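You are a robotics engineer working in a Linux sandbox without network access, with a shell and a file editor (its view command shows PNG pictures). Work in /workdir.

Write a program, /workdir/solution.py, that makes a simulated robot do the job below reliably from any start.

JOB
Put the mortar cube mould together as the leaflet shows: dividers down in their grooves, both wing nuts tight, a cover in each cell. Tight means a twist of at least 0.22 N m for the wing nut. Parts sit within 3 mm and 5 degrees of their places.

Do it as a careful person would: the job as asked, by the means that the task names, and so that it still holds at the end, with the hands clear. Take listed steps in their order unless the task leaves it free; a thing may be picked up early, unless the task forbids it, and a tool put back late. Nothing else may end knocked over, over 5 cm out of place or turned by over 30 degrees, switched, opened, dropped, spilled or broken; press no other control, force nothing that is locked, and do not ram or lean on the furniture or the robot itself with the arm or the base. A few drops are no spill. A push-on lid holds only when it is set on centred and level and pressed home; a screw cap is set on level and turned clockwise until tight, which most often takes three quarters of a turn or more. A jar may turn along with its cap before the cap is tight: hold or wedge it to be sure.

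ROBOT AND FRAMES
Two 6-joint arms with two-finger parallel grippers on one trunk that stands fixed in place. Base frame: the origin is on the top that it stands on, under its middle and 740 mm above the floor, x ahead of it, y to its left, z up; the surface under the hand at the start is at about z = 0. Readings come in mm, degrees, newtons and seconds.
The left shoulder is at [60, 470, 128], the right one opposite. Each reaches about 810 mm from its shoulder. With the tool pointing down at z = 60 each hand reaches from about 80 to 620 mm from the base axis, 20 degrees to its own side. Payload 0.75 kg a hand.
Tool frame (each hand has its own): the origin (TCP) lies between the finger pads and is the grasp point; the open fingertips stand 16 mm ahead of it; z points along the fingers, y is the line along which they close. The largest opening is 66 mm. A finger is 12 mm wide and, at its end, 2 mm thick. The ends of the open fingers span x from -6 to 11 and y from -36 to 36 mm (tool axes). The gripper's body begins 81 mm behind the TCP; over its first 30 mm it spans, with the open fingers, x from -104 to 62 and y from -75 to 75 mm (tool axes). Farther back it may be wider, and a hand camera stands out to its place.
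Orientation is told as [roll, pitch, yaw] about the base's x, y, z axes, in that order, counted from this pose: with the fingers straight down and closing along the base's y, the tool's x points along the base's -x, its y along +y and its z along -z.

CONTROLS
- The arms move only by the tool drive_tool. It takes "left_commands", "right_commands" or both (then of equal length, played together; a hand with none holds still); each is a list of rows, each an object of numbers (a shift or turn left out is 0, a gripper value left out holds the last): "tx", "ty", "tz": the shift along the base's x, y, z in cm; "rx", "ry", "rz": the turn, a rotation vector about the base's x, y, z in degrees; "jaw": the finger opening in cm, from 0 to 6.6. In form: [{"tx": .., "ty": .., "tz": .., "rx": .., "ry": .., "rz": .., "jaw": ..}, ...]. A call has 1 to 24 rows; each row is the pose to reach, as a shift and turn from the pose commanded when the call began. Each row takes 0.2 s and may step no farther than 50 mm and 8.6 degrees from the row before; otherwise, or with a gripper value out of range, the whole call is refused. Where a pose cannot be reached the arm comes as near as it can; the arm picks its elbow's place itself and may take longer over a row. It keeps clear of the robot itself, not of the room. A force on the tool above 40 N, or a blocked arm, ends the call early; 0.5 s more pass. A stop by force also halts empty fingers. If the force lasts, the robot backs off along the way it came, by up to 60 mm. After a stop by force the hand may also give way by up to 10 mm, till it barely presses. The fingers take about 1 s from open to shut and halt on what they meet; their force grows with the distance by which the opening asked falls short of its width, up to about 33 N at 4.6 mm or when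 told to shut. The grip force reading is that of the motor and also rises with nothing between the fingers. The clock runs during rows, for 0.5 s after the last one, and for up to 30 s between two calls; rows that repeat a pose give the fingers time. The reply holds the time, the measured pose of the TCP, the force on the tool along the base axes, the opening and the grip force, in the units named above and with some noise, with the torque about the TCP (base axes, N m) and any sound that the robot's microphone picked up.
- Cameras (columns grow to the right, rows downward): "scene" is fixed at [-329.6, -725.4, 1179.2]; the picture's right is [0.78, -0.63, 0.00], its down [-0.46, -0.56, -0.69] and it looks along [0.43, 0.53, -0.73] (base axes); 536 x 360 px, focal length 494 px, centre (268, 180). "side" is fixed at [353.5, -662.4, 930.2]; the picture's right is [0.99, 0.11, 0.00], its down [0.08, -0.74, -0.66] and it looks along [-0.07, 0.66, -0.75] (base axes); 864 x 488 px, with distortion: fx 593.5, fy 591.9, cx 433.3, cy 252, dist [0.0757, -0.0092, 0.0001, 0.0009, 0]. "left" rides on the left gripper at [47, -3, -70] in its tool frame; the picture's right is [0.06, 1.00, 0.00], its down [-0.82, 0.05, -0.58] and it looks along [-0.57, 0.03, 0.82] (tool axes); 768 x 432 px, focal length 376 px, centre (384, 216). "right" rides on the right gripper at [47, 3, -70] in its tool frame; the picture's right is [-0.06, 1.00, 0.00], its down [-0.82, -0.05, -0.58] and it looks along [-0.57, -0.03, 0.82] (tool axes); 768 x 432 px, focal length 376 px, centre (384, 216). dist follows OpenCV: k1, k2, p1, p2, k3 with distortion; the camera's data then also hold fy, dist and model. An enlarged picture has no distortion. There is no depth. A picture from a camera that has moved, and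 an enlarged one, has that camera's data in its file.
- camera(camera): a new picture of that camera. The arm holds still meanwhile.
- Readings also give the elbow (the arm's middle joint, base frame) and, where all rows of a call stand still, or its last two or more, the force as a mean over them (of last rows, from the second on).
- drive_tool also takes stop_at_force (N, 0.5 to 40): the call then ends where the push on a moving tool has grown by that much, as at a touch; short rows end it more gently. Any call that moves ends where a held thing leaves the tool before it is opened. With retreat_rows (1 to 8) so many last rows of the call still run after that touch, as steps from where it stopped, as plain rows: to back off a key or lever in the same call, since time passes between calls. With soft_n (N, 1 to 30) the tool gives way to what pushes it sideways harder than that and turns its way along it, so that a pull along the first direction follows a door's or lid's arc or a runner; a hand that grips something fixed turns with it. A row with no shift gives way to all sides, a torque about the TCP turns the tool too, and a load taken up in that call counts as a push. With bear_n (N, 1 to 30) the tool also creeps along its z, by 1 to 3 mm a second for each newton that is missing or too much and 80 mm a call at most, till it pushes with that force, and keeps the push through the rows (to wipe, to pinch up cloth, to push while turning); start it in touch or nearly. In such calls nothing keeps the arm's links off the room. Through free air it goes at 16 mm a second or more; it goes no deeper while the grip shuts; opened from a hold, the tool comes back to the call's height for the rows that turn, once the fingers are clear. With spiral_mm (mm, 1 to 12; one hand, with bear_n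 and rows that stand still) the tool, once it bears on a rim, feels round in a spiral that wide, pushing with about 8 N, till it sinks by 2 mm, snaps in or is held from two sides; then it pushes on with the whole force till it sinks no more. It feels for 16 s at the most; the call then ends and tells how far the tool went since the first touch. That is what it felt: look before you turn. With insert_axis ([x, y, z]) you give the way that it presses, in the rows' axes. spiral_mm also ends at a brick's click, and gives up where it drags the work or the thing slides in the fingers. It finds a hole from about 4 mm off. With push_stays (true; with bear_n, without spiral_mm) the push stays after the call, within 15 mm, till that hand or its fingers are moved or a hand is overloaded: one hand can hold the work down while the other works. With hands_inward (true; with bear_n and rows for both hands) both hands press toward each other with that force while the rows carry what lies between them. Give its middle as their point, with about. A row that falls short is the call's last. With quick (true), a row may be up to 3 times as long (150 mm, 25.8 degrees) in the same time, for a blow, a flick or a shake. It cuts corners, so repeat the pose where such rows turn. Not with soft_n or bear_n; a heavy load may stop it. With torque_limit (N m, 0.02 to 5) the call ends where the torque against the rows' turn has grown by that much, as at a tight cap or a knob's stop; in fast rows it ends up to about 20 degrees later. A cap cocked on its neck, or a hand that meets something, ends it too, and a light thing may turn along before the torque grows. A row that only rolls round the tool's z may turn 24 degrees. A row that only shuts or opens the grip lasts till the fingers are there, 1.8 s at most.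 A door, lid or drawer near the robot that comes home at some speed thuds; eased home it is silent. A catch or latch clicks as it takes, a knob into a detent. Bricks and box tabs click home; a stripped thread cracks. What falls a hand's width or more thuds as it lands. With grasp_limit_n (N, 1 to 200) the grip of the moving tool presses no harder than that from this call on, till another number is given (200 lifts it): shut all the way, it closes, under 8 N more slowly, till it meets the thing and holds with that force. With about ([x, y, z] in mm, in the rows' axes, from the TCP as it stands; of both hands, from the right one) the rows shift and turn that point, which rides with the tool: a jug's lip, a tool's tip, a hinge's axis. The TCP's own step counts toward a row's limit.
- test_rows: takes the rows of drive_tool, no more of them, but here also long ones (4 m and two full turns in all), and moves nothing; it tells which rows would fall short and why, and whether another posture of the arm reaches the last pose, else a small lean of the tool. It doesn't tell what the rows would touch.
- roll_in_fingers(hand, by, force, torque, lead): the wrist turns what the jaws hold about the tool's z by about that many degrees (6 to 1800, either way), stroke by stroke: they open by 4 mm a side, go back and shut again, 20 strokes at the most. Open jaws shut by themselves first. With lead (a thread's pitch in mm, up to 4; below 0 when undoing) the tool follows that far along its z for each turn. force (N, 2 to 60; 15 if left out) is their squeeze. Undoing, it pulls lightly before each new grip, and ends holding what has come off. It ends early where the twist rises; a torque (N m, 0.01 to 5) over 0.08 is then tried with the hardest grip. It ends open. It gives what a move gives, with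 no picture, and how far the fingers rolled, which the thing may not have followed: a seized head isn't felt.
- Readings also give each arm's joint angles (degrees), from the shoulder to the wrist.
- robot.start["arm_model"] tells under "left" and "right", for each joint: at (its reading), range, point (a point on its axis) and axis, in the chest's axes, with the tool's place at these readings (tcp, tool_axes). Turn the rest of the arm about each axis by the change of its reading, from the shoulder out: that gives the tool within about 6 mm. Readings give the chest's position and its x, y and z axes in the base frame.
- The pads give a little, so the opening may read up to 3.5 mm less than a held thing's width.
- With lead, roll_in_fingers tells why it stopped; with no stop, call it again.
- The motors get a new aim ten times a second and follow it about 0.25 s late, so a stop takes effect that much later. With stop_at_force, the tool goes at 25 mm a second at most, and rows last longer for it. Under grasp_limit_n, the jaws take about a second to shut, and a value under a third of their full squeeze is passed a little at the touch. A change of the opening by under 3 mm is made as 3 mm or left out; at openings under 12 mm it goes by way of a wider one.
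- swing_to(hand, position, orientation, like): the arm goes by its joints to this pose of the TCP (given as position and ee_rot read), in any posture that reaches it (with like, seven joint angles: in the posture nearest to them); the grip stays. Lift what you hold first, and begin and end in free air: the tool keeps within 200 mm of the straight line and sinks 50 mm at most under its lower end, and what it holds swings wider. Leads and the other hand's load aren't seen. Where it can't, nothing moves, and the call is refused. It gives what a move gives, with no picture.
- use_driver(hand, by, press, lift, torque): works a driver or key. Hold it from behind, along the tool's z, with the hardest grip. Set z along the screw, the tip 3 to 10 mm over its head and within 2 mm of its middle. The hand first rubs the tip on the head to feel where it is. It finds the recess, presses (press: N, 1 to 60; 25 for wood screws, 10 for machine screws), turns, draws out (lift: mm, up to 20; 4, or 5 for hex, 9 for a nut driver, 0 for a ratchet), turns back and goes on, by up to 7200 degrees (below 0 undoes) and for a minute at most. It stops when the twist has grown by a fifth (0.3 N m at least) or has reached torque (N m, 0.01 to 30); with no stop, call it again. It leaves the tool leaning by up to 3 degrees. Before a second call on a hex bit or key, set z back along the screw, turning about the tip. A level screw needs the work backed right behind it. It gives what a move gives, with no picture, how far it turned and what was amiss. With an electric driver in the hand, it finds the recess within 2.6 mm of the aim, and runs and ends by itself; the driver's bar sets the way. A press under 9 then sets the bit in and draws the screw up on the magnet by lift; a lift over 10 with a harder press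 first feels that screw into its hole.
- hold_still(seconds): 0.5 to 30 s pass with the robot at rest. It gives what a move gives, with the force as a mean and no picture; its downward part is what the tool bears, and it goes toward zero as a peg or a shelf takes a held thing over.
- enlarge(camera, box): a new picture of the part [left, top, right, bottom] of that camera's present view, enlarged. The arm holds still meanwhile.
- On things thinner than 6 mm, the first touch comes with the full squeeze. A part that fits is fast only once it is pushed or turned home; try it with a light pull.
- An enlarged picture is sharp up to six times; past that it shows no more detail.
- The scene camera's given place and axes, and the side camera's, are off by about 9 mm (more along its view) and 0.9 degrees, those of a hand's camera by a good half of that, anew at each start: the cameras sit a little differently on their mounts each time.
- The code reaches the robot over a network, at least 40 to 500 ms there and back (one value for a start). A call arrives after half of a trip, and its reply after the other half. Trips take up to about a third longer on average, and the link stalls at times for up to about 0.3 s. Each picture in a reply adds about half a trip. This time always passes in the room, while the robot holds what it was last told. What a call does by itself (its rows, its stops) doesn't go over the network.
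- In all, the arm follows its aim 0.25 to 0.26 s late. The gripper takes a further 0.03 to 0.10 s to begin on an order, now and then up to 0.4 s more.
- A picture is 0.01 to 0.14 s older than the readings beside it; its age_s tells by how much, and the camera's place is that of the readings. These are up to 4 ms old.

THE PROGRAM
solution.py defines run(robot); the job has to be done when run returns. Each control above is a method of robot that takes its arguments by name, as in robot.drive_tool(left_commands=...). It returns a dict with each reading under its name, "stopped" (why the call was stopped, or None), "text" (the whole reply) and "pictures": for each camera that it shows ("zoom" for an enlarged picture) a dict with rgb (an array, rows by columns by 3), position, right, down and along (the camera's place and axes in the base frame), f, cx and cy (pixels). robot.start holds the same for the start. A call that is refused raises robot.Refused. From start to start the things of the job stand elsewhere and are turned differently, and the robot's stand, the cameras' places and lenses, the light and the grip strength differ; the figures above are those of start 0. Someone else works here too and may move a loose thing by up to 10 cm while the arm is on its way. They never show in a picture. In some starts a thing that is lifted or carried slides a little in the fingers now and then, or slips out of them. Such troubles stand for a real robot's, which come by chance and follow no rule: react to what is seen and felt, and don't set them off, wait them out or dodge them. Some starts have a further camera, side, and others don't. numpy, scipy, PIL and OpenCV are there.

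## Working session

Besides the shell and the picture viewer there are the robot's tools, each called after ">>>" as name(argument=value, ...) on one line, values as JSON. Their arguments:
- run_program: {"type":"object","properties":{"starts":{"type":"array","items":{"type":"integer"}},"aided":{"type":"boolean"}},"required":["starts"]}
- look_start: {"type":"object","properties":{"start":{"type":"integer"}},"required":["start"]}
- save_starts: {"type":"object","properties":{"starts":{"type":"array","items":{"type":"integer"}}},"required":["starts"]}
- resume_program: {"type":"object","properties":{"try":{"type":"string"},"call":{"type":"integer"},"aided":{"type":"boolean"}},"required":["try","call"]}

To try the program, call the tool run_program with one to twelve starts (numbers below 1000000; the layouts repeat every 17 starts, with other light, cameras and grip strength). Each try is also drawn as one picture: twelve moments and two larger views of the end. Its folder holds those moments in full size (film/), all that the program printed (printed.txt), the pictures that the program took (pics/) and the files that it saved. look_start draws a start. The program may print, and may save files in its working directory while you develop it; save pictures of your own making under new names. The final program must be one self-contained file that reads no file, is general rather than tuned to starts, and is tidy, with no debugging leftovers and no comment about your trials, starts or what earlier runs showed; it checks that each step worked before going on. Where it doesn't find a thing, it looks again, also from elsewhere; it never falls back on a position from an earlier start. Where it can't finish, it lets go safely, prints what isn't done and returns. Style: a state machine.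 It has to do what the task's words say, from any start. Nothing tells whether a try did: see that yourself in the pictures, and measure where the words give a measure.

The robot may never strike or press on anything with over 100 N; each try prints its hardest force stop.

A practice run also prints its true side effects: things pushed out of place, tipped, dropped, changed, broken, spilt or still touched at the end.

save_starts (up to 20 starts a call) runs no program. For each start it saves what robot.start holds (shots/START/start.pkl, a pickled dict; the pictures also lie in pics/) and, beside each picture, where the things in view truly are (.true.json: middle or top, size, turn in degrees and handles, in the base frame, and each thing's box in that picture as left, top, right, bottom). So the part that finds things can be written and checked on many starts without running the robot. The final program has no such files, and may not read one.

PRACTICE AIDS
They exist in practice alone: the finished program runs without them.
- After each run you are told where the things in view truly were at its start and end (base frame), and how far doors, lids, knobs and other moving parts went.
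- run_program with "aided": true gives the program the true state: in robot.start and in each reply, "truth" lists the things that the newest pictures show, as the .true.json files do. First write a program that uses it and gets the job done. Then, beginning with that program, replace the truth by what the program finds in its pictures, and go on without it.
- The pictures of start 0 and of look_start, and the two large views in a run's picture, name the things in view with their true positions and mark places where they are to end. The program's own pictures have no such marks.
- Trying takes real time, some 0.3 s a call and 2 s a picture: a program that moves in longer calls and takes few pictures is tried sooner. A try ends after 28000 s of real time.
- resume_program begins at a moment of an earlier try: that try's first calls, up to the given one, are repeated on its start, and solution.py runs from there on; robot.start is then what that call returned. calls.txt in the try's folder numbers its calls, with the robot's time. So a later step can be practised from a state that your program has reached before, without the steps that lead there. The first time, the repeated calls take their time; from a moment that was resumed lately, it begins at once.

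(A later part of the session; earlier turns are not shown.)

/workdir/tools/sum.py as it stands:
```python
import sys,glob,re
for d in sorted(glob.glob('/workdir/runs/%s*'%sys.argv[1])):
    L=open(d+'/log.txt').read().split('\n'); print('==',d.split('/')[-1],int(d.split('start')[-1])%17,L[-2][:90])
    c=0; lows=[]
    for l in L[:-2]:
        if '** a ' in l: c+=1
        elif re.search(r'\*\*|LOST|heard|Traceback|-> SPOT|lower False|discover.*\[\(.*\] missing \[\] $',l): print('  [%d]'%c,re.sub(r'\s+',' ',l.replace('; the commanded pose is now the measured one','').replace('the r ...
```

```bash
cd /workdir; cat /tmp/t20.txt | cut -c1-330; python tools/sum.py 047 | cut -c1-170 | head -60
```

```text
0 div l c3.1 t20/20 q137/117 E13 | div l c3.1 t20/20 q139/79 E13 | col r c3.3 t30/30 q122/57 E24 | win r c5.1 t30/60 q105/94 | win* l c15.1 t10/5 q102/99 | win l c7.3 t33/60 q112/120 | Wl t0 q104 span300 | Wr t7 q59 span300
1 wal l c5.0 t31/30 q54/113 L | div l c2.5 t0/0 q124/62 E14 | div l c3.0 t20/20 q137/89 E13 | col r c3.8 t40/40 q117/60 E24 | spa r c2.8 t10/10 q91/61 | spa* r c6.9 t10/10 q126/68 | win* l c9.6 t0/57 q114/136 | win* r c10.6 t20/37 q71/102 | Wr t14 q63 span300 | Wl t0 q103 span300
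2 wal* r c8.1 t20/20 q55/105 | div l c3.0 t20/20 q139/104 E13 | div l c3.9 t20/20 q135/56 E13 | win l c4.4 t40/50 q134/102 | win l c5.8 t30/60 q102/75 | Wr t0 q75 span300 | Wl t0 q92 span300
3 div l c3.0 t20/20 q124/110 E13 | div l c4.6 t20/20 q109/62 E12 | spa l c3.5 t20/20 q60/101 | spa r c3.6 t20/20 q101/91 | win* r c13.0 t0/57 q50/131 | win* l c19.2 t35/5 q89/67 L | win r c7.6 t42/50 q127/57 | Wl t0 q101 span300 | Wr t0 q73 span300
4 wal r c3.3 t30/30 q65/53 | div l c3.0 t20/20 q129/84 E13 | col r c5.9 t30/30 q114/54 E24 | spa r c2.8 t10/10 q120/67 | win* r c8.6 t20/37 q66/90 | win* r c15.3 t10/5 q95/64 | win l c6.8 t42/50 q125/114 | Wl t0 q103 span300 | Wr t7 q58 span300
5 div l c3.6 t10/10 q128/72 E13 | col r c2.9 t30/30 q113/58 E24 | spa l c3.1 t20/20 q142/102 | win* r c14.0 t10/5 q99/105 | win r c6.8 t33/60 q86/93 | win* r c16.1 t30/15 q67/121 | win l c7.7 t42/50 q84/111 | Wl t0 q105 span300 | Wr t7 q60 span300
6 wal l c3.4 t30/30 q53/122 | div l c2.8 t20/20 q118/102 E13 | div l c3.0 t20/20 q124/84 E13 | col r c5.5 t30/30 q126/49 E24 | spa r c2.7 t10/10 q81/61 | spa l c3.1 t20/20 q94/106 | win r c4.2 t40/50 q112/80 | win* l c10.0 t0/57 q101/132 | Wl t0 q113 span300 | Wl t7 q61 span300
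7 div l c3.5 t0/0 q134/97 E14 | div l c3.9 t10/10 q133/61 E13 | win r c5.0 t30/60 q105/90 | win* r c18.0 t20/5 q55/110 | win r c7.8 t33/60 q104/54 | Wl t0 q98 span300 | Wr t7 q73 span300
8 div l c3.7 t10/10 q144/107 E13 | div l c3.7 t10/10 q145/125 E13 | col l c5.1 t40/40 q46/112 E24 | spa* r c7.3 t20/20 q70/64 | win l c4.3 t40/50 q116/107 | win* r c8.6 t10/47 q59/66 | Wl t0 q100 span300 | Wl t7 q122 span300
9 wal* r c7.3 t20/20 q59/87 | div l c3.1 t20/20 q128/103 E13 | div l c4.5 t30/30 q122/60 E16 | win r c5.3 t50/40 q141/89 | win* r c16.0 t20/5 q110/112 | win l c7.0 t42/50 q90/110 | Wr t0 q71 span300 | Wl t0 q90 span300
10 wal* r c8.3 t20/20 q62/89 | wal l c2.5 t20/20 q52/103 | div l c3.5 t0/0 q133/106 E14 | div l c4.0 t10/10 q127/134 E13 | spa* r c8.2 t0/0 q112/82 | spa l c3.2 t20/20 q76/128 | win r c4.4 t40/50 q101/66 | win r c5.8 t30/60 q101/67 | Wl t0 q91 span300 | Wl t14 q120 span300
11 wal r c6.4 t31/30 q136/57 L | div l c3.6 t10/10 q141/104 E13 | div l c3.6 t10/10 q141/82 E13 | col r c2.9 t30/30 q118/58 E24 | spa r c3.2 t20/20 q94/81 | win* r c8.7 t10/47 q90/101 | win* l c10.5 t0/57 q117/128 | Wl t0 q110 span300 | Wl t7 q62 span300
12 wal* r c7.0 t10/10 q67/91 | div l c4.2 t20/20 q140/82 E10 | div l c4.4 t30/30 q142/69 E16 | spa l c3.3 t20/20 q69/99 | win* r c9.1 t0/57 q67/111 | win* l c14.4 t0/57 q69/128 | Wl t0 q96 span300 | Wr t0 q66 span300
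13 wal* r c7.8 t10/10 q52/66 | div l c3.3 t20/20 q103/77 E13 | div l c4.5 t20/20 q135/63 E10 | spa l c2.7 t10/10 q111/96 | win* l c9.0 t10/47 q116/87 | win r c14.8 t30/60 q61/49 N | Wl t0 q94 span300 | Wr t7 q74 span300
14 wal l c3.0 t30/30 q56/68 | div l c3.6 t0/0 q113/81 E14 | div l c6.3 t20/20 q117/91 E22 | spa r c4.6 t30/30 q88/73 | win l c4.4 t40/50 q113/89 | win r c5.0 t30/60 q120/102 | Wl t27 q87 span246 | Wl t7 q73 span300
15 div l c3.5 t0/0 q125/94 E14 | div l c4.3 t30/30 q116/67 E16 | spa* r c7.0 t10/10 q68/93 | win* r c9.7 t0/57 q110/110 | win* r c14.6 t20/5 q104/103 | win l c6.9 t42/50 q100/105 | Wl t0 q96 span300 | Wr t7 q72 span300
16 wal l c3.8 t30/30 q48/121 | div l c3.6 t0/0 q138/111 E14 | div l c3.8 t0/0 q133/77 E14 | col r c5.2 t30/30 q114/60 E24 | win* r c10.8 t10/47 q82/105 | win* r c14.9 t20/5 q80/72 | win l c7.7 t33/60 q50/123 | Wl t0 q110 span300 | Wr t7 q67 span300
== 047_start150 14 1045 1777.2 ** Not done: wing nut, cover, cover, cover, tightening the wing nuts
  [5]  395 564.3 ** insert: the divider has slid in the fingers
  [5]  403 581.3 ** carry: the divider has slid in the fingers
  [5]  423 619.8 ** insert: the divider has slid in the fingers
  [5]  441 644.1 ** insert: the divider has slid in the fingers
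  [5]  458 672.6 LOST divider [144 46 59] [0.47 410.10]
  [5]  458 672.6 ** insert: the divider is not seen in the hand
  [5]  462 684.8 LOST divider [144 46 73] [0.46 426.34]
  [5]  462 684.8 ** carry: the divider is not seen in the hand
  [5]  500 754.7 lower False [-11.0 -0.1 40.0 -0.2 10.8 -0.8] F [-4.4 11.2 -1.7]
  [5]  518 793.2 lower False [-9.2 0.4 20.1 0.6 8.4 -0.3] F [0.5 0.9 3.7]
  [7]  610 962.6 LOST spacer [158 207 0] [0.13 140.04]
  [7]  610 962.6 ** reach: the spacer is not where it was
  [7]  616 974.5 discover 0.2s [('spacer', '[75 211 0]')] missing [] 
  [9]  722 1135.5 ** carry: the left hand was stopped: stopped in row 8 (left hand): the held thing left the tool
  [10]  777 1249.8 plan wing nut left at [529 265 14] -> SPOT [440 184 9] tilt 26/15 q3 65/91 cost 21.6 early 0 21.2s
  [10]  793 1273.3 plan wing nut left at [531 266 35] -> SPOT [420 184 9] tilt 42/6 q3 96/86 cost 11.6 early 0 23.0s
  [10]  816 1337.8 ** grasp: the fingers have missed the wing nut
  [10]  824 1351.5 LOST wing nut [419 183 9] [0.27 251.55]
  [10]  824 1351.5 discover 2.2s [('wing nut', '[423 170 9]')] missing [] 
  [10]  824 1351.5 ** reach: the wing nut has moved
  [10]  828 1358.2 plan wing nut left at [423 170 9] -> SPOT [433 176 5] tilt 18/47 q3 62/91 cost 12.4 early 0 5.1s
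  [10]  842 1391.6 ** grasp: the fingers have missed the wing nut
  [10]  848 1399.7 plan wing nut left at [422 170 9] -> SPOT [433 176 5] tilt 18/57 q3 66/90 cost 13.5 early 0 5.6s
  [10]  851 1414.2 ** reach: the wing nut has moved
  [10]  855 1417.4 plan wing nut left at [415 186 10] -> SPOT [433 176 5] tilt 21/47 q3 64/91 cost 12.0 early 0 5.4s
  [10]  871 1444.4 plan wing nut left at [414 187 32] -> SPOT [433 176 5] tilt 21/47 q3 64/90 cost 2.2 early 0 3.0s
  [10]  898 1491.9 plan wing nut left at [436 179 24] -> SPOT [430 163 5] tilt 30/3 q3 89/88 cost 0.4 early 0 2.7s
  [10]  924 1542.2 plan wing nut left at [429 160 22] -> SPOT [430 163 5] tilt 29/3 q3 103/88 cost 0.4 early 0 2.9s
  [10]  951 1594.9 plan wing nut left at [427 163 22] -> SPOT [430 163 5] tilt 30/3 q3 104/88 cost 0.4 early 0 3.1s
  [10]  980 1649.2 plan wing nut left at [426 163 24] -> SPOT [430 163 5] tilt 30/3 q3 104/89 cost 0.4 early 0 2.8s
  [10] 1005 1699.0 plan wing nut left at [434 160 23] -> SPOT [433 164 5] tilt 30/3 q3 101/89 cost 0.4 early 0 2.9s
  [10] 1033 1750.2 plan wing nut left at [437 160 23] -> SPOT [430 163 5] tilt 30/3 q3 111/88 cost 0.4 early 0 2.4s
```

```bash
cd /workdir; cat exp/dbg.py; tail -n 75 runs/047_start150/log.txt | cut -c1-190
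```

```text
import sys, traceback, os
LOGF=open('log.txt','w',buffering=1); NOW=dict(t=0,n=0,truth=None,fit=None,state='x')
def log(*a): print('%4d %6.1f'%(NOW['n'],NOW['t']),*a,file=LOGF)
_print=print
def print(*a,**k):
    if 'file' in k: return _print(*a,**k)
    log('**',*a)
    NOW['said']=NOW.get('said',0)+(not str(a[0]).startswith('a '))
    if not str(a[0]).startswith('a ') and (NOW['said']<6 or str(a[0])[:3] in('The','Not')): _print('%d'%NOW['t'],str(a[0])[:60])
def v(x,n=1): return '['+' '.join('%.*f'%(n,a) for a in np.ravel(x))+']'
class Spy:
    def __init__(s,r): s.r=r; s.Refused=r.Refused; s.start=r.start
    def __getattr__(s,name):
        def f(**k):
            NOW['n']+=1
            r=getattr(s.r,name)(**k); NOW['t']=r.get('time_s',NOW['t'])
            if r.get('truth'): NOW['truth']=r['truth']
            if r['stopped']: log('STOP',name,r['stopped'])
            if name=='test_rows' and 'short' in r['text']: log('   test',r['text'][:200])
            extra=[l for l in r['text'].split('\n') if not re.match(r'(left_|right_|chest|time_s|left joints|right joints)',l)]
            extra=[l for l in extra if not l.startswith('stop')]
            if name in('drive_tool','hold_still') and extra: log('   text',extra)
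            return r
        return f
_fit=Fit.__init__
def fit_init(self,*a,**k):
    _fit(self,*a,**k); NOW['fit']=self; NOW['fits']=NOW.get('fits',0)+1
Fit.__init__=fit_init
def true_of(part):
    c=carry(part.T,part.shape.middle); L=[t for t in NOW['truth'] or () if KIND.get(t['name']) is part.shape]
    if not L: return ''
    t=min(L,key=lambda t:norm(c-t['centre'])); return 'truth %s yaw %s tilt %s (me %s %.0f)'%(t['centre'],t.get('yaw'),t.get('tilt'),v(c,0),yaw_of(part.T))
_look=Bench.look
def look(self,arm,part=None,doubt=None,scene=False):
    h=arm.T; was=part.pose.T if part else None; NOW['fits']=0; lost={p:p.lost for p in self.kit}; t0=time.process_time()
    os.makedirs('looks',exist_ok=True); NOW['small']=True; dump((self,arm,part,doubt,scene,NOW['state']),None,'looks/%04d.pkl'%NOW['n']); NOW['small']=False; n0=NOW['n']
    view=_look(self,arm,part,doubt,scene); f=NOW['fit']; fits=NOW['fits']; pickle.dump(NOW['truth'],open('looks/%04d.tru'%n0,'wb'))
    views=[view]+[x for x in {id(e.view):e.view for e in f.edges}.values() if x is not view]; f=Fit(views,[],1); NOW['fits']=fits
    snap(NOW['state'],f,views)
    s='  look#%d x%d %s hand %s sup %s %.1fs'%(COUNT[0],NOW['fits'],arm.name[0],v(step_between(h,arm.T)),v(f.support(),2),time.process_time()-t0)
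    if part: s+=' | %s %s sup %s gap %.1f %s'%(part.shape.name,v(step_between(was,part.pose.T)),v([*f.support([part]),f.weakest([part])],2),arm.gap,true_of(part))
    log(s)
    for p in self.kit:
        if p.lost!=lost[p]: log('   LOST' if p.lost else '   BACK',p.shape.name,v(p.T[:3,3],0),v(f.support(self.group(p)),2))
    return view
Bench.look=look
_disc=Bench.discover
def discover(self,view,far=False,**k):
    m=self.missing(); t0=time.process_time(); _disc(self,view,far,**k)
    if m:
        log('  discover %.1fs'%(time.process_time()-t0),[(p.shape.name,v(p.T[:3,3],0)) for p in m if not p.lost],'missing',[p.shape.name for p in self.missing()],v(self.leaflet.T[:2,3],0) if far and self.leaflet else '')
        if far: view.bodies=[p for p in self.kit if not p.lost]; snap('far',Fit([view],[],1),[view])
Bench.discover=discover
_al=Bench.align_scene
def align(self,views,free):
    T=self.overhead.T; _al(self,views,free); log('  scene',v(step_between(T,self.overhead.T),2),v(NOW['fit'].support(),2))
Bench.align_scene=align
_plan=Job.plan
def plan(self,*a):
    t0=time.process_time(); _plan(self,*a); m=self.move
    log('  plan %s %s at %s -> %s %s tilt %.0f/%.0f q3 %.0f/%.0f cost %.1f early %d %.1fs'%(m.part.shape.name,m.arm.name,v(m.part.T[:3,3],0),'seat' if m.seat.on else 'SPOT',v(m.place[:3,3],0),angle(m.taking()[:3,2],-Z),angle(m.setting(0)[:3,2],-Z),m.arm.joints(m.taking())[2],m.arm.joints(m.setting(0))[2],m.cost,m.early,time.process_time()-t0))
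Job.plan=plan
_lower=Job.lower
def lower(self,aside):
    log('  entry',v(step_between(self.move.place,self.move.part.T))); r=_lower(self,aside); log('  lower',r,v(step_between(self.move.place,self.move.part.T)),'F',v(self.move.arm.force)); return r
Job.lower=lower
_slide=Arm.slide
def slide(self,T,*a,**k):
    q0,g=self.q,self.joints(T); _slide(self,T,*a,**k)
    if NOW['state']=='insert': log('     slide',v(-self.miss(T)[0]),'dq',v(g-q0,2),'err',v(self.q-g,2),'F',v(self.force,0),'' if k.get('free',True) else 'push')
Arm.slide=slide
_takes=Seat.takes
def takes(self,part):
    T=part.T; r=_takes(self,part); log('  takes',r,min((step_between(P,T) for P in self.places()),key=lambda o:abs(o[5])).round(1)); return r
Seat.takes=takes
_roll=Wrench.roll
def roll(self,end):
    q=self.arm.q[5]; r=_roll(self,end); log('  roll %s tilt %.0f %.0f->%.0f of %.0f twist %.2f turned %.0f'%(self.arm.name[0],angle(self.axis,-Z),q,self.arm.q[5],end,self.arm.twist,self.turned),r); return r
Wrench.roll=roll
GLOBALS={id(x):k for k,x in list(globals().items()) if isinstance(x,Shape) or k=='UPRIGHT'}
class Pk(pickle.Pickler):
    def persistent_id(s,o):
        if isinstance(o,Spy): return 'robot'
        if NOW.get('small') and isinstance(o,np.ndarray) and o.size>100000: return ('img',o.shape)
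        return GLOBALS.get(id(o))
class Up(pickle.Unpickler):
    def persistent_load(s,k): return NOW['robot'] if k=='robot' else globals()[k]
    def find_class(s,m,n): return globals()[n] if n in globals() and 'numpy' not in m else super().find_class(m,n)
import types
def dump(job,name,path=None):
    mod=sys.modules.setdefault(Job.__module__,types.ModuleType(Job.__module__))
    for k,x in list(globals().items()):
        if isinstance(x,type) and x.__module__==Job.__module__ and getattr(mod,k,None) is not x: setattr(mod,k,x)
    Pk(open(path or 'job_%04d_%s.pkl'%(NOW['n'],name),'wb')).dump(job)
def wrap_state(name):
    old=getattr(Job,name)
    def f(self):
        NOW['state']=name
        if name in('choose','carry','insert') and not(name=='choose' and self.open_seats and self.open_seats[0].shape is COVER and not self.tight and NOW['n']%4):
            try: dump(self,name)
            except Exception as e: log('dump failed',repr(e))
        if name!='choose': log(name.upper())
        if UNTIL and UNTIL(self): return State.DONE
        return old(self)
    setattr(Job,name,f)
UNTIL=RESUME=None
for s_ in State:
    if s_ is not State.DONE: wrap_state(s_.name.lower())
_follow=Arm.follow
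def follow(self,path,*a,**k):
    q=self.q
    try: _follow(self,path,*a,**k)
    except Trouble:
        log('   from',v(q),'to',v(path[-1]),'rows',len(path),'row4',v(path[min(3,len(path)-1)]),'now',v(self.q),'F',v(self.force)); raise
Arm.follow=follow
def run(robot):
    NOW['robot']=robot=Spy(robot)
    try:
        if not RESUME: return Job(robot).run()
        job=Up(open(RESUME,'rb')).load(); name=RESUME[:-4].split('_')[-1]; NOW['n']=int(RESUME.split('_')[-2])
        job.survey=lambda: (job.__dict__.pop('survey'),State[name.upper()])[1]
        job.run()
    except Exception: log(traceback.format_exc()); raise
_route=Bench.route
def route(self,arm,goal,jaw=None):
    q=arm.q
    try: _route(self,arm,goal,jaw)
    finally:
        if np.abs(arm.q-goal).max()>2.5: log('   route from',v(q),'goal',v(goal),'now',v(arm.q),'F',v(arm.force))
Bench.route=route
 878 1463.4 RELEASE
 882 1468.0   look#289 x1 l hand [0.2 0.4 -0.6 0.1 0.2 0.0] sup [0.84 2319.12] 0.6s | wing nut [1.5 10.8 0.0 0.0 0.0 -1.1] sup [0.89 256.08 0.88] gap 57.7 
 882 1468.0   takes False [228.9 278.2 -96.7   0.    0.   -2.2]
 884 1468.0   plan wing nut left at [437 179 0] -> seat [102 46 97] tilt 30/30 q3 90/94 cost 2.7 early 0 0.1s
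 884 1468.0 REACH
 888 1479.1   look#290 x1 l hand [0.2 -0.1 0.4 0.0 0.0 -0.1] sup [0.89 664.93] 0.2s | wing nut [0.0 -0.3 0.0 0.0 0.0 0.5] sup [0.90 231.80 0.89] gap 57.7 
 888 1479.1 GRASP
 895 1491.9 CARRY
 897 1491.9   look#292 x1 l hand [0.6 0.4 -0.2 0.2 -0.1 0.1] sup [0.92 1497.67] 0.3s | wing nut [-0.5 0.0 -0.1 -0.2 0.1 -0.1] sup [0.93 392.07 0.92] gap 42.8 
 898 1491.9   plan wing nut left at [436 179 24] -> SPOT [430 163 5] tilt 30/3 q3 89/88 cost 0.4 early 0 2.7s
 902 1505.7   look#294 x1 l hand [0.7 0.1 0.0 -0.1 -0.1 -0.2] sup [0.91 1482.50] 0.5s | wing nut [-0.1 0.1 0.1 0.4 -0.5 0.0] sup [0.91 392.19 0.90] gap 42.8 
 902 1505.7 SET_DOWN
 904 1510.8 RELEASE
 908 1515.5   look#295 x2 l hand [0.2 0.2 1.0 0.2 -0.0 -0.1] sup [0.89 940.43] 0.7s | wing nut [-0.1 10.9 0.0 0.0 0.0 0.5] sup [0.94 243.37 0.93] gap 58.0 
 908 1515.5   takes False [-330.8 -106.7  -96.7    0.     0.    -0.7]
 910 1515.5   plan wing nut left at [430 159 0] -> seat [102 46 97] tilt 30/30 q3 104/93 cost 2.8 early 0 0.1s
 910 1515.5 REACH
 914 1529.4   look#296 x1 l hand [0.6 -0.5 -0.6 -0.2 -0.0 -0.0] sup [0.87 639.01] 0.2s | wing nut [-0.6 0.2 0.0 0.0 0.0 -0.1] sup [0.87 233.14 0.86] gap 58.0 
 914 1529.4 GRASP
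 921 1542.2 CARRY
 923 1542.2   look#298 x1 l hand [0.1 0.2 0.3 -0.1 -0.0 0.1] sup [0.91 1399.91] 0.5s | wing nut [0.6 0.0 1.3 -0.0 -0.4 -0.2] sup [0.89 400.29 0.88] gap 42.8 
 924 1542.2   plan wing nut left at [429 160 22] -> SPOT [430 163 5] tilt 29/3 q3 103/88 cost 0.4 early 0 2.9s
 929 1558.8   look#300 x1 l hand [0.3 -0.2 -0.3 -0.2 0.1 0.1] sup [0.91 1511.62] 0.5s | wing nut [0.2 0.0 -0.4 0.3 -0.2 -0.1] sup [0.91 387.78 0.90] gap 42.8 
 929 1558.8 SET_DOWN
 931 1563.8 RELEASE
 935 1568.4   look#301 x1 l hand [0.0 0.1 0.6 0.0 -0.0 -0.2] sup [0.89 947.22] 0.4s | wing nut [-0.3 -9.0 0.0 0.0 0.0 0.8] sup [0.94 242.99 0.93] gap 58.0 
 935 1568.4   takes False [330.6 108.7 -96.7   0.    0.   -0.4]
 937 1568.4   plan wing nut left at [430 161 0] -> seat [102 46 97] tilt 30/30 q3 105/94 cost 2.8 early 0 0.1s
 937 1568.4 REACH
 941 1581.9   look#302 x1 l hand [0.3 -0.3 -0.4 -0.2 0.1 0.0] sup [0.88 644.66] 0.2s | wing nut [0.4 0.0 0.0 0.0 0.0 -0.0] sup [0.87 231.63 0.87] gap 58.0 
 941 1581.9 GRASP
 948 1594.9 CARRY
 950 1594.9   look#304 x1 l hand [-0.1 0.0 -0.2 0.1 -0.1 0.0] sup [0.92 1441.30] 0.5s | wing nut [1.0 0.0 -1.2 -0.3 0.4 0.1] sup [0.90 408.56 0.90] gap 42.8 
 951 1594.9   plan wing nut left at [427 163 22] -> SPOT [430 163 5] tilt 30/3 q3 104/88 cost 0.4 early 0 3.1s
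 956 1609.8   look#306 x1 l hand [-0.3 -0.4 -0.3 -0.2 -0.1 0.1] sup [0.91 1554.53] 0.5s | wing nut [0.0 0.1 -0.1 0.6 -0.7 0.2] sup [0.91 388.39 0.90] gap 42.8 
 956 1609.8 SET_DOWN
 958 1614.9 RELEASE
 962 1619.5   look#307 x2 l hand [0.3 0.0 0.9 0.2 0.1 -0.2] sup [0.89 965.99] 0.7s | wing nut [0.2 7.5 0.0 0.0 0.0 0.2] sup [0.95 246.55 0.94] gap 58.0 
 962 1619.5   takes False [-330.7 -110.2  -96.7    0.     0.    -0.9]
 964 1619.5   plan wing nut left at [430 162 0] -> seat [101 46 97] tilt 30/30 q3 104/94 cost 2.8 early 0 0.1s
 964 1619.5 REACH
 968 1633.2   look#308 x1 l hand [0.2 -0.2 -0.5 -0.1 0.1 -0.0] sup [0.88 661.14] 0.2s | wing nut [-0.3 -0.0 0.0 0.0 0.0 -0.0] sup [0.88 232.84 0.87] gap 58.0 
 968 1633.2 GRASP
 977 1649.2 CARRY
 979 1649.2   look#310 x1 l hand [0.5 0.2 0.2 0.1 0.0 0.2] sup [0.93 1463.97] 0.4s | wing nut [1.1 0.0 -0.7 0.5 0.3 -0.2] sup [0.91 404.87 0.89] gap 42.8 
 980 1649.2   plan wing nut left at [426 163 24] -> SPOT [430 163 5] tilt 30/3 q3 104/89 cost 0.4 early 0 2.8s
 985 1666.0   look#312 x1 l hand [0.1 -0.3 -0.2 -0.1 0.1 0.0] sup [0.91 1420.47] 0.4s | wing nut [0.0 0.1 -0.0 1.0 -0.5 0.0] sup [0.91 387.48 0.89] gap 42.8 
 985 1666.0 SET_DOWN
 987 1671.0 RELEASE
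 991 1675.7   look#313 x1 l hand [0.3 0.0 0.7 0.2 -0.0 -0.2] sup [0.90 914.27] 0.4s | wing nut [3.0 -9.5 0.0 0.0 0.0 0.6] sup [0.95 246.16 0.95] gap 58.0 
 991 1675.7   takes False [333.8 108.  -96.7   0.    0.   -0.6]
 993 1675.7   plan wing nut left at [433 161 0] -> seat [101 46 97] tilt 30/30 q3 104/94 cost 2.8 early 0 0.1s
 993 1675.7 REACH
 997 1689.3   look#314 x1 l hand [0.6 -0.4 -0.4 0.0 0.0 0.1] sup [0.88 636.96] 0.2s | wing nut [0.3 -0.1 0.0 0.0 0.0 -0.1] sup [0.88 233.21 0.88] gap 58.0 
 997 1689.3 GRASP
1002 1699.0 CARRY
1004 1699.0   look#316 x1 l hand [-0.0 0.3 0.4 -0.0 -0.0 -0.0] sup [0.92 1306.04] 0.5s | wing nut [-0.7 -0.0 0.9 -1.0 0.2 -0.2] sup [0.90 375.86 0.89] gap 42.8 
1005 1699.0   plan wing nut left at [434 160 23] -> SPOT [433 164 5] tilt 30/3 q3 101/89 cost 0.4 early 0 2.9s
1009 1713.0   look#318 x1 l hand [0.2 0.5 0.3 0.0 -0.1 0.1] sup [0.92 1173.58] 0.4s | wing nut [0.1 -0.0 -0.3 -0.7 -0.5 -0.2] sup [0.89 301.52 0.87] gap 42.8 
1009 1713.0 SET_DOWN
1011 1717.9 RELEASE
1015 1722.5   look#319 x2 l hand [-1.7 -2.0 0.2 -0.3 0.8 0.1] sup [0.94 436.36] 0.4s | wing nut [1.5 12.1 0.0 0.0 0.0 -0.1] sup [0.96 243.57 0.94] gap 58.0 
1015 1722.5   takes False [-343.7   75.8  -96.7    0.     0.    -1.3]
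1017 1722.5   plan wing nut left at [435 159 0] -> seat [101 46 97] tilt 30/30 q3 113/95 cost 3.0 early 0 0.1s
1017 1722.5 REACH
1021 1734.3   look#320 x1 l hand [-0.7 -1.2 -0.7 -0.3 0.4 -0.1] sup [0.88 1033.44] 0.3s | wing nut [-1.0 -0.3 0.0 0.0 0.0 0.1] sup [0.91 235.64 0.89] gap 58.0 
1021 1734.3 GRASP
1030 1750.2 CARRY
1032 1750.2   look#322 x1 l hand [-0.3 -0.4 -0.6 0.1 0.4 0.0] sup [0.91 1301.34] 0.4s | wing nut [-0.4 0.0 0.7 0.0 -0.2 0.2] sup [0.92 366.73 0.92] gap 42.8 
1033 1750.2   plan wing nut left at [437 160 23] -> SPOT [430 163 5] tilt 30/3 q3 111/88 cost 0.4 early 0 2.4s
1038 1763.4   look#324 x1 l hand [-0.1 -0.2 -0.4 -0.1 0.0 -0.1] sup [0.91 1453.89] 0.5s | wing nut [0.0 0.1 -0.1 0.7 -0.0 0.0] sup [0.92 391.36 0.90] gap 42.8 
1038 1763.4 SET_DOWN
1040 1767.8 RELEASE
1044 1772.6   look#325 x1 l hand [0.8 0.1 0.9 0.3 0.2 -0.1] sup [0.89 968.33] 0.4s | wing nut [-0.2 -8.8 0.0 0.0 0.0 -0.3] sup [0.94 244.52 0.93] gap 58.0 
1045 1777.2 ** Not done: wing nut, cover, cover, cover, tightening the wing nuts
```

```bash
cd /workdir; awk '$1>=372 && $1<=545' runs/047_start150/log.txt | grep -v '   slide' | cut -c1-175 | sed 's/  */ /g'
```

```text
 373 531.2 plan divider left at [319 191 6] -> seat [143 47 14] tilt 20/20 q3 117/90 cost 6.4 early 22 0.0s
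 373 531.2 REACH
 376 537.7 look#131 x1 l hand [-0.7 0.0 0.4 0.2 0.1 0.3] sup [0.89 2564.13] 0.5s | divider [0.1 0.2 -0.0 0.4 -0.1 -0.1] sup [0.79 315.11 0.74] gap 66.0 
 376 537.7 GRASP
 385 554.0 CARRY
 387 554.0 look#133 x1 l hand [0.5 -0.0 0.0 -0.2 0.0 -0.2] sup [0.85 2351.32] 0.4s | divider [-1.5 0.0 1.4 0.0 -1.4 0.7] sup [0.64 445.30 0.54] gap 56.4 
 388 554.0 plan divider left at [318 192 29] -> seat [143 46 14] tilt 19/21 q3 115/89 cost 3.1 early 20 0.0s
 391 559.5 look#135 x3 l hand [-0.9 0.1 -1.0 -0.1 0.2 -0.1] sup [0.76 3485.62] 2.2s | divider [0.2 0.1 0.5 0.0 -1.8 -0.3] sup [0.46 351.79 0.45] gap 56.4 
 391 559.5 INSERT
 395 564.3 look#137 x5 l hand [0.3 0.0 0.3 0.0 -0.1 -0.1] sup [0.75 3417.48] 3.8s | divider [-1.6 0.1 -0.9 -0.9 -10.6 0.3] sup [0.51 338.99 0.50] gap 56.4 
 395 564.3 ** insert: the divider has slid in the fingers
 395 564.3 RECOVER
 397 571.5 CARRY
 399 571.5 look#139 x11 l hand [-0.1 -0.1 -0.3 0.0 0.1 0.1] sup [0.77 3475.84] 7.6s | divider [-0.4 -0.1 3.5 0.4 3.2 0.6] sup [0.56 327.09 0.35] gap 56.4 
 400 571.5 plan divider left at [149 48 74] -> seat [143 47 14] tilt 13/31 q3 86/88 cost 3.0 early 17 0.0s
 403 581.3 look#141 x11 l hand [-0.2 -0.0 -0.0 -0.1 0.1 0.0] sup [0.75 3130.81] 7.0s | divider [-1.2 -0.6 -2.2 -0.3 -11.8 0.2] sup [0.48 342.97 0.24] gap 56.4 
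 403 581.3 ** carry: the divider has slid in the fingers
 403 581.3 RECOVER
 405 591.9 CARRY
 407 591.9 look#143 x3 l hand [0.4 0.3 -0.0 0.0 -0.2 0.1] sup [0.79 3295.88] 1.9s | divider [3.9 0.2 -1.7 -0.9 21.6 0.2] sup [0.61 428.25 0.58] gap 56.4 
 408 591.9 plan divider left at [136 48 88] -> seat [143 47 14] tilt 30/21 q3 81/91 cost 3.1 early 21 0.0s
 411 596.2 look#145 x11 l hand [-0.1 -0.2 -0.2 0.2 -0.0 -0.1] sup [0.77 3665.44] 8.0s | divider [-0.1 0.1 0.2 -1.6 0.1 -0.4] sup [0.51 418.30 0.48] gap 56.4 
 411 596.2 INSERT
 415 606.9 look#147 x5 l hand [0.1 0.2 0.3 -0.0 -0.0 0.1] sup [0.77 3608.16] 4.0s | divider [-0.5 0.1 -0.1 -1.2 -2.7 -0.7] sup [0.49 356.54 0.46] gap 56.4 
 420 615.6 look#149 x3 l hand [-0.1 -0.2 0.2 -0.0 -0.0 -0.2] sup [0.80 3245.19] 1.9s | divider [-1.2 0.1 -0.5 -0.4 -6.6 0.3] sup [0.60 311.44 0.58] gap 56.4 
 423 619.8 look#151 x5 l hand [-0.2 0.5 -0.6 0.1 0.0 0.1] sup [0.79 3448.32] 3.4s | divider [-0.3 0.1 -0.1 -0.4 -1.1 0.6] sup [0.59 326.11 0.58] gap 56.4 
 423 619.8 ** insert: the divider has slid in the fingers
 423 619.8 RECOVER
 425 626.6 CARRY
 427 626.6 look#153 x3 l hand [0.4 -0.4 0.4 0.0 -0.1 -0.0] sup [0.76 3595.70] 2.2s | divider [-0.4 0.1 -0.2 -0.5 -3.6 0.5] sup [0.52 346.17 0.51] gap 56.4 
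 428 626.6 plan divider left at [156 48 73] -> seat [143 47 14] tilt 9/35 q3 86/88 cost 3.4 early 20 0.0s
 431 631.3 look#155 x5 l hand [-0.4 -0.2 0.1 -0.2 0.1 -0.0] sup [0.74 3103.10] 3.2s | divider [0.5 0.1 0.2 -0.7 2.6 -0.2] sup [0.47 353.48 0.46] gap 56.4 
 431 631.3 INSERT
 435 637.1 look#157 x3 l hand [0.2 0.3 -0.1 0.1 0.1 0.1] sup [0.76 3065.76] 1.9s | divider [0.8 0.1 0.2 -0.9 4.6 -0.1] sup [0.60 339.85 0.60] gap 56.4 
 441 644.1 look#159 x5 l hand [-0.3 -0.2 -0.0 0.0 0.1 -0.0] sup [0.76 3169.12] 3.5s | divider [-0.5 -0.5 1.8 0.3 2.0 0.4] sup [0.60 339.81 0.30] gap 56.4 
 441 644.1 ** insert: the divider has slid in the fingers
 441 644.1 RECOVER
 443 650.9 CARRY
 445 650.9 look#161 x11 l hand [0.0 0.1 -0.2 -0.0 -0.1 0.0] sup [0.76 3348.28] 7.4s | divider [-0.1 0.2 4.0 -1.1 2.6 -0.3] sup [0.53 420.12 0.50] gap 56.4 
 446 650.9 plan divider left at [138 48 76] -> seat [143 47 14] tilt 25/23 q3 84/90 cost 2.6 early 15 0.0s
 449 660.5 look#163 x3 l hand [0.3 0.1 -0.1 -0.0 -0.0 0.0] sup [0.78 3757.93] 2.4s | divider [-0.1 0.1 0.1 -1.3 0.1 -0.6] sup [0.49 422.73 0.46] gap 56.4 
 449 660.5 INSERT
 453 665.6 look#165 x3 l hand [-0.1 0.2 0.3 0.0 0.1 -0.0] sup [0.77 3658.17] 2.4s | divider [0.0 0.1 0.0 -1.2 0.1 -0.6] sup [0.49 424.88 0.46] gap 56.4 
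 458 672.6 look#167 x11 l hand [0.2 -0.1 -0.1 -0.0 0.0 -0.0] sup [0.78 3399.02] 8.1s | divider [0.0 0.0 -0.0 0.0 0.0 0.0] sup [0.47 410.10 0.45] gap 56.4 
 458 672.6 LOST divider [144 46 59] [0.47 410.10]
 458 672.6 ** insert: the divider is not seen in the hand
 458 672.6 RECOVER
 460 684.8 CARRY
 462 684.8 look#169 x11 l hand [-0.1 0.1 -0.1 -0.1 -0.0 0.0] sup [0.76 3692.78] 8.4s | divider [-0.0 0.0 -0.0 0.0 0.0 0.0] sup [0.46 426.34 0.45] gap 56.4 
 462 684.8 LOST divider [144 46 73] [0.46 426.34]
 462 684.8 ** carry: the divider is not seen in the hand
 462 684.8 RECOVER
 464 696.8 CARRY
 466 696.8 look#171 x11 l hand [-0.2 -0.1 -0.1 0.1 0.1 -0.2] sup [0.78 3819.66] 8.5s | divider [0.1 0.1 -0.1 -1.3 -0.2 -0.5] sup [0.49 427.76 0.47] gap 56.4 
 467 696.8 plan divider left at [144 47 85] -> seat [143 47 14] tilt 20/23 q3 82/90 cost 2.6 early 15 0.0s
 470 707.5 look#173 x5 l hand [0.0 -0.1 0.0 0.0 -0.1 0.1] sup [0.78 3710.54] 4.1s | divider [0.0 0.1 0.0 -1.5 -0.0 -0.5] sup [0.51 405.26 0.49] gap 56.4 
 470 707.5 INSERT
 474 714.3 look#175 x3 l hand [-0.0 0.0 0.3 0.0 -0.0 0.1] sup [0.77 3735.27] 2.4s | divider [-0.1 0.1 0.1 -1.2 0.2 -0.5] sup [0.49 424.93 0.46] gap 56.4 
 480 722.4 look#177 x3 l hand [-0.0 -0.0 0.1 -0.0 0.0 0.0] sup [0.76 3708.83] 2.3s | divider [0.0 0.1 -0.0 -1.4 0.0 -0.7] sup [0.49 427.14 0.46] gap 56.4 
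 486 730.3 look#179 x3 l hand [0.1 -0.1 -0.4 0.0 0.0 0.1] sup [0.76 3749.40] 2.3s | divider [-0.0 0.1 -0.1 -1.3 -0.1 -0.6] sup [0.49 419.65 0.46] gap 56.4 
 492 737.7 look#181 x3 l hand [-0.1 0.4 0.1 -0.0 -0.1 -0.1] sup [0.76 3634.54] 2.2s | divider [0.0 0.1 0.0 -1.2 0.1 -0.6] sup [0.50 425.09 0.47] gap 56.4 
 497 744.6 look#183 x11 l hand [0.1 -0.7 0.1 -0.0 0.0 -0.0] sup [0.79 3353.43] 7.6s | divider [-0.5 0.1 -0.1 -0.5 -2.7 -0.6] sup [0.53 327.50 0.51] gap 56.4 
 497 744.6 entry [-2.7 0.5 45.7 0.5 3.0 0.3]
 500 754.7 look#185 x11 l hand [0.2 0.1 0.3 -0.0 -0.1 0.0] sup [0.78 3024.23] 6.9s | divider [-1.7 0.1 -0.8 -0.9 -10.2 0.4] sup [0.52 322.98 0.51] gap 56.4 
 500 754.7 lower False [-11.0 -0.1 40.0 -0.2 10.8 -0.8] F [-4.4 11.2 -1.7]
 503 763.9 look#187 x5 l hand [-0.1 0.4 -0.3 0.1 0.1 0.1] sup [0.80 3245.59] 3.3s | divider [0.2 -1.0 3.9 0.3 6.6 0.6] sup [0.55 309.79 0.46] gap 56.4 
 507 771.2 look#189 x11 l hand [-0.5 -0.1 0.2 -0.1 0.0 -0.1] sup [0.78 3348.64] 7.5s | divider [2.5 0.2 -3.1 -1.0 6.2 -0.3] sup [0.54 419.69 0.52] gap 56.4 
 512 783.8 look#191 x3 l hand [0.4 0.1 -0.3 0.1 -0.1 0.0] sup [0.77 3385.37] 2.1s | divider [-0.1 0.1 0.0 -0.7 0.2 -0.3] sup [0.46 407.13 0.43] gap 56.4 
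 512 783.8 entry [0.1 -0.1 45.3 0.2 0.0 -0.0]
 515 788.3 look#193 x3 l hand [0.2 -0.1 0.2 0.0 0.0 -0.1] sup [0.79 2818.43] 2.1s | divider [-1.1 0.1 -0.3 0.1 -4.7 0.3] sup [0.56 309.13 0.55] gap 56.4 
 518 793.2 look#195 x11 l hand [-0.3 -0.1 0.0 -0.1 0.2 0.1] sup [0.77 2674.89] 6.7s | divider [-2.0 -0.6 1.7 0.5 -8.3 0.3] sup [0.52 289.64 0.48] gap 56.4 
 518 793.2 lower False [-9.2 0.4 20.1 0.6 8.4 -0.3] F [0.5 0.9 3.7]
 521 802.1 look#197 x6 l hand [0.2 -0.2 0.0 -0.1 -0.0 0.0] sup [0.79 2686.69] 3.8s | divider [2.7 0.1 -2.1 -1.0 10.4 -0.3] sup [0.61 291.81 0.59] gap 56.4 
 525 810.2 look#199 x5 l hand [-0.4 0.6 -0.5 0.1 -0.0 0.0] sup [0.78 3558.93] 3.6s | divider [-0.1 0.1 0.2 -0.9 0.0 -0.5] sup [0.58 344.97 0.56] gap 56.4 
 531 819.0 look#201 x3 l hand [-0.0 -0.1 0.0 0.0 -0.1 -0.0] sup [0.79 3554.21] 2.1s | divider [0.2 0.1 -0.1 -1.3 0.1 -0.5] sup [0.61 342.52 0.59] gap 56.4 
 536 826.1 look#203 x6 l hand [-0.1 -0.1 0.7 -0.1 0.1 -0.0] sup [0.78 3184.16] 4.2s | divider [0.1 0.1 0.2 -0.6 0.4 -0.1] sup [0.58 325.39 0.57] gap 56.4 
 536 826.1 entry [0.4 0.3 44.8 0.6 -0.4 -0.0]
 539 832.7 look#205 x5 l hand [0.2 0.1 -0.6 -0.0 -0.0 0.0] sup [0.80 3074.87] 3.3s | divider [-0.1 0.1 -0.2 -0.6 -0.5 -0.4] sup [0.60 314.71 0.58] gap 56.4 
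 542 839.0 look#207 x3 l hand [0.2 -0.3 0.4 0.0 0.0 -0.1] sup [0.79 2612.81] 1.9s | divider [-0.1 0.1 -0.0 -0.9 -0.1 -0.4] sup [0.62 282.47 0.60] gap 56.4 
 545 843.2 look#209 x8 l hand [-0.1 0.1 0.1 0.0 0.1 0.1] sup [0.80 2502.92] 4.5s | divider [0.1 0.1 0.0 -0.6 0.2 -0.2] sup [0.65 263.85 0.64] gap 56.4 
 545 843.2 lower True [0.3 0.5 16.3 0.2 -0.3 0.3] F [0.4 -3.5 4.6]
 545 843.2 RELEASE
```

```bash
cd /workdir; awk '$1>=700 && $1<=878' runs/047_start150/log.txt | grep -v '   slide' | cut -c1-175 | sed 's/  */ /g'
```

```text
 703 1107.7 CHECK
 705 1107.7 look#256 x3 l hand [-0.1 -0.2 -0.2 -0.5 -0.0 -0.1] sup [0.80 3231.65] 2.0s | spacer [-0.5 0.7 0.2 -0.3 -0.1 0.0] sup [0.69 239.52 0.64] gap 37.8 
 705 1107.7 takes True [-0.5 0.7 0.2 -0.3 -0.1 0. ]
 705 1107.7 ** a spacer is in place
 705 1107.7 takes False [-170.6 171.1 -87.8 89.9 -5. -4. ]
 705 1107.7 takes False [-115.2 -84.8 -87. 89.9 -2.9 -2.6]
 705 1107.7 takes False [-170.6 423.1 -87.8 89.9 -5. -4. ]
 705 1107.7 takes False [136.8 -84.8 -87. 89.9 -2.9 -2.6]
 707 1107.7 plan wing nut left at [521 225 9] -> seat [353 51 97] tilt 40/50 q3 113/89 cost 4.4 early 0 0.2s
 707 1107.7 REACH
 710 1117.2 look#257 x1 l hand [-0.6 -0.1 0.0 0.0 0.2 0.0] sup [0.94 253.08] 0.1s | wing nut [-0.1 -0.5 0.0 0.0 0.4 0.7] sup [0.94 253.08 0.91] gap 57.7 
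 710 1117.2 GRASP
 718 1131.7 CARRY
 720 1131.7 look#259 x1 l hand [1.3 0.2 -0.4 0.0 0.0 0.0] sup [0.91 290.37] 0.3s | wing nut [-1.2 0.0 0.5 0.2 0.3 0.2] sup [0.91 250.38 0.86] gap 42.8 
 721 1131.7 plan wing nut left at [520 226 32] -> seat [353 51 97] tilt 40/50 q3 112/89 cost 2.4 early 0 0.0s
 722 1135.5 STOP drive_tool stopped in row 8 (left hand): the held thing left the tool; the commanded pose is now the measured one
 722 1135.5 from [-41.0 19.0 112.5 62.7 25.7 -82.8] to [-40.2 11.6 91.2 -34.2 73.8 -77.3] rows 19 row4 [-41.0 7.1 112.2 61.4 38.2 -82.7] now [-40.6 7.9 109.6 48.5 42.6 -81.
 722 1135.5 route from [-41.0 19.0 112.5 62.7 25.7 -82.8] goal [-40.1 24.4 87.8 -49.8 67.6 -76.4] now [-40.6 7.9 109.6 48.5 42.6 -81.0] F [-2.4 2.7 -1.0]
 722 1135.5 ** carry: the left hand was stopped: stopped in row 8 (left hand): the held thing left the tool; the commanded pose is now the measured one
 722 1135.5 RECOVER
 725 1139.8 SEEK
 728 1144.1 look#260 x1 l hand [-0.4 -0.2 0.6 -0.2 -0.3 -0.1] sup [0.79 1538.74] 0.2s
 729 1144.1 takes False [ 211.3 -180. -82.8 119. -3.8 -2.2]
 729 1144.1 takes False [-115.3 -84.8 -87. 89.9 -2.9 -2.6]
 729 1144.1 takes False [ 211.3 -432. -82.8 119. -3.8 -2.2]
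 729 1144.1 takes False [136.7 -84.8 -87. 89.9 -2.9 -2.6]
 732 1155.7 plan wing nut right at [240 -36 10] -> seat [353 51 97] tilt 40/50 q3 128/81 cost 4.8 early 0 0.2s
 732 1155.7 REACH
 736 1167.8 look#261 x1 r hand [-0.4 -0.5 -1.5 -0.2 0.8 0.1] sup [0.90 1356.32] 0.4s | wing nut [0.6 1.1 0.0 -0.0 0.1 -0.2] sup [0.94 255.53 0.93] gap 58.0 
 736 1167.8 GRASP
 744 1182.6 CARRY
 746 1182.6 look#263 x1 r hand [0.1 1.4 1.0 0.1 -0.1 -0.0] sup [0.85 1697.85] 0.7s | wing nut [-1.0 -0.1 0.1 -0.2 0.3 -0.6] sup [0.89 228.01 0.75] gap 42.8 
 747 1182.6 plan wing nut right at [238 -35 34] -> seat [353 51 97] tilt 39/50 q3 127/81 cost 2.5 early 0 0.0s
 752 1194.4 look#265 x1 r hand [-0.8 0.9 -0.8 -0.1 0.3 -0.1] sup [0.90 4226.51] 0.9s | wing nut [0.2 -0.0 -0.4 -0.2 0.5 -0.6] sup [0.93 333.18 0.89] gap 42.8 
 752 1194.4 INSERT
 756 1198.1 look#267 x1 r hand [-0.8 0.0 0.2 0.0 0.0 0.1] sup [0.89 4021.47] 0.9s | wing nut [-0.2 -0.1 0.3 -0.3 -0.3 -0.5] sup [0.91 329.75 0.90] gap 42.8 
 762 1204.7 look#269 x1 r hand [0.6 -0.0 0.0 0.1 -0.0 -0.0] sup [0.90 4075.24] 0.9s | wing nut [0.0 -0.1 -0.0 -0.4 0.1 -0.7] sup [0.93 331.94 0.90] gap 42.8 
 764 1208.3 entry [0.6 -0.6 3.3 -0.2 -0.1 -0.2]
 767 1210.2 look#271 x1 r hand [0.3 0.0 -0.3 -0.0 -0.1 -0.0] sup [0.89 3885.70] 1.0s | wing nut [-0.1 -0.1 0.3 -0.5 -0.4 -0.5] sup [0.92 324.73 0.92] gap 42.8 
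 767 1210.2 lower True [-0.4 -0.6 -0.2 0.1 -0.2 -0.3] F [-2.5 -3.1 8.1]
 767 1210.2 RELEASE
 770 1216.5 CHECK
 772 1216.5 look#273 x1 r hand [-0.4 0.1 0.2 0.0 -0.1 0.2] sup [0.88 5110.70] 1.0s | wing nut [-0.3 -0.5 -0.1 -0.2 -0.1 -0.2] sup [0.95 479.14 0.94] gap 58.0 
 772 1216.5 takes True [-0.3 -0.5 -0.1 -0.2 -0.1 -0.2]
 772 1216.5 ** a wing nut is in place
 772 1216.5 takes False [ 210.1 -432.3 -82.8 118.9 -4.7 -2.8]
 777 1249.8 plan wing nut left at [529 265 14] -> SPOT [440 184 9] tilt 26/15 q3 65/91 cost 21.6 early 0 21.2s
 777 1249.8 REACH
 780 1256.8 look#274 x1 l hand [-0.9 -0.3 -0.5 0.2 0.1 -0.0] sup [0.87 310.17] 0.2s | wing nut [0.7 -0.4 -0.0 0.0 0.0 0.6] sup [0.90 244.23 0.89] gap 26.7 
 780 1256.8 GRASP
 790 1273.3 CARRY
 792 1273.3 look#276 x1 l hand [0.6 -0.0 0.1 -0.0 0.0 0.0] sup [0.87 191.42] 0.3s | wing nut [-0.9 -0.2 -1.8 0.1 -9.2 0.4] sup [0.87 191.42 0.82] gap 11.8 
 793 1273.3 plan wing nut left at [531 266 35] -> SPOT [420 184 9] tilt 42/6 q3 96/86 cost 11.6 early 0 23.0s
 796 1301.6 look#278 x1 l hand [-0.1 -0.1 -0.5 0.0 -0.2 -0.1] sup [0.92 1494.43] 0.4s | wing nut [0.1 -0.2 -0.3 -0.1 0.3 -0.0] sup [0.89 246.43 0.87] gap 11.8 
 796 1301.6 SET_DOWN
 798 1306.6 RELEASE
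 802 1311.3 look#279 x1 l hand [0.1 0.2 0.0 -0.1 -0.2 0.2] sup [0.90 1049.56] 0.3s | wing nut [-0.9 1.1 0.0 -0.0 1.4 -0.4] sup [0.91 207.44 0.91] gap 26.7 
 802 1311.3 takes False [ 42.4 -343.4 -88. 87. 23.1 -2.5]
 804 1311.3 plan wing nut left at [419 183 9] -> seat [101 45 97] tilt 43/50 q3 84/118 cost 7.5 early 0 0.0s
 804 1311.3 REACH
 808 1325.3 look#280 x1 l hand [-0.1 -0.2 0.9 0.0 -0.2 0.0] sup [0.81 2632.81] 0.6s | wing nut [0.3 -0.4 0.0 0.0 0.8 0.2] sup [0.91 250.85 0.90] gap 57.7 
 808 1325.3 GRASP
 816 1337.8 ** grasp: the fingers have missed the wing nut
 816 1337.8 RECOVER
 820 1344.2 takes False [ 43.7 -343.6 -88. 86.8 24. -2.7]
 822 1344.2 plan wing nut left at [419 183 9] -> seat [101 46 97] tilt 43/50 q3 85/117 cost 7.7 early 0 5.4s
 822 1344.2 REACH
 824 1351.5 look#281 x3 l hand [1.2 -0.1 -1.4 0.0 0.1 -0.0] sup [0.72 2718.62] 1.5s | wing nut [-0.0 -0.0 -0.0 0.0 -0.0 -0.0] sup [0.27 251.55 0.26] gap 58.3 
 824 1351.5 LOST wing nut [419 183 9] [0.27 251.55]
 824 1351.5 discover 2.2s [('wing nut', '[423 170 9]')] missing [] 
 824 1351.5 ** reach: the wing nut has moved
 824 1351.5 RECOVER
 826 1358.2 takes False [ -59.8 -339.8 -88. 86.2 -25.8 -2.6]
 828 1358.2 plan wing nut left at [423 170 9] -> SPOT [433 176 5] tilt 18/47 q3 62/91 cost 12.4 early 0 5.1s
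 828 1358.2 REACH
 832 1375.5 look#282 x1 l hand [1.3 0.6 0.8 0.2 -0.4 0.0] sup [0.85 550.39] 0.2s | wing nut [-0.2 1.8 -0.0 0.0 -3.2 -3.4] sup [0.93 173.63 0.91] gap 58.3 
 832 1375.5 GRASP
 842 1391.6 ** grasp: the fingers have missed the wing nut
 842 1391.6 RECOVER
 846 1399.7 takes False [ -58.8 -338.3 -87.9 84.7 -30.8 -2.7]
 848 1399.7 plan wing nut left at [422 170 9] -> SPOT [433 176 5] tilt 18/57 q3 66/90 cost 13.5 early 0 5.6s
 848 1399.7 REACH
 851 1414.2 look#283 x3 l hand [0.2 -0.4 -2.1 0.2 0.0 -0.1] sup [0.84 631.32] 0.5s | wing nut [17.0 4.1 0.1 0.1 0.2 3.0] sup [0.89 231.24 0.87] gap 58.3 
 851 1414.2 ** reach: the wing nut has moved
 851 1414.2 RECOVER
 853 1417.4 takes False [ -42.1 -340.5 -86.9 85.4 -28.4 -0.5]
 855 1417.4 plan wing nut left at [415 186 10] -> SPOT [433 176 5] tilt 21/47 q3 64/91 cost 12.0 early 0 5.4s
 855 1417.4 REACH
 857 1425.7 look#284 x1 l hand [-0.5 -0.1 0.2 -0.2 0.2 -0.1] sup [0.84 721.18] 0.2s | wing nut [0.0 -0.3 0.0 -0.0 0.2 -0.3] sup [0.91 160.18 0.90] gap 58.3 
 857 1425.7 GRASP
 868 1444.4 CARRY
 870 1444.4 look#286 x1 l hand [-0.3 -0.2 1.2 -0.1 0.1 0.0] sup [0.87 1695.39] 0.4s | wing nut [0.7 0.0 0.8 -0.7 -0.1 -0.2] sup [0.86 389.46 0.86] gap 42.8 
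 871 1444.4 plan wing nut left at [414 187 32] -> SPOT [433 176 5] tilt 21/47 q3 64/90 cost 2.2 early 0 3.0s
 876 1458.0 look#288 x1 l hand [-0.8 -0.2 0.2 -0.0 -0.0 0.2] sup [0.88 2811.45] 0.7s | wing nut [-0.4 0.1 0.9 0.6 0.3 -0.0] sup [0.88 399.10 0.88] gap 42.8 
 876 1458.0 SET_DOWN
 878 1463.4 RELEASE
```

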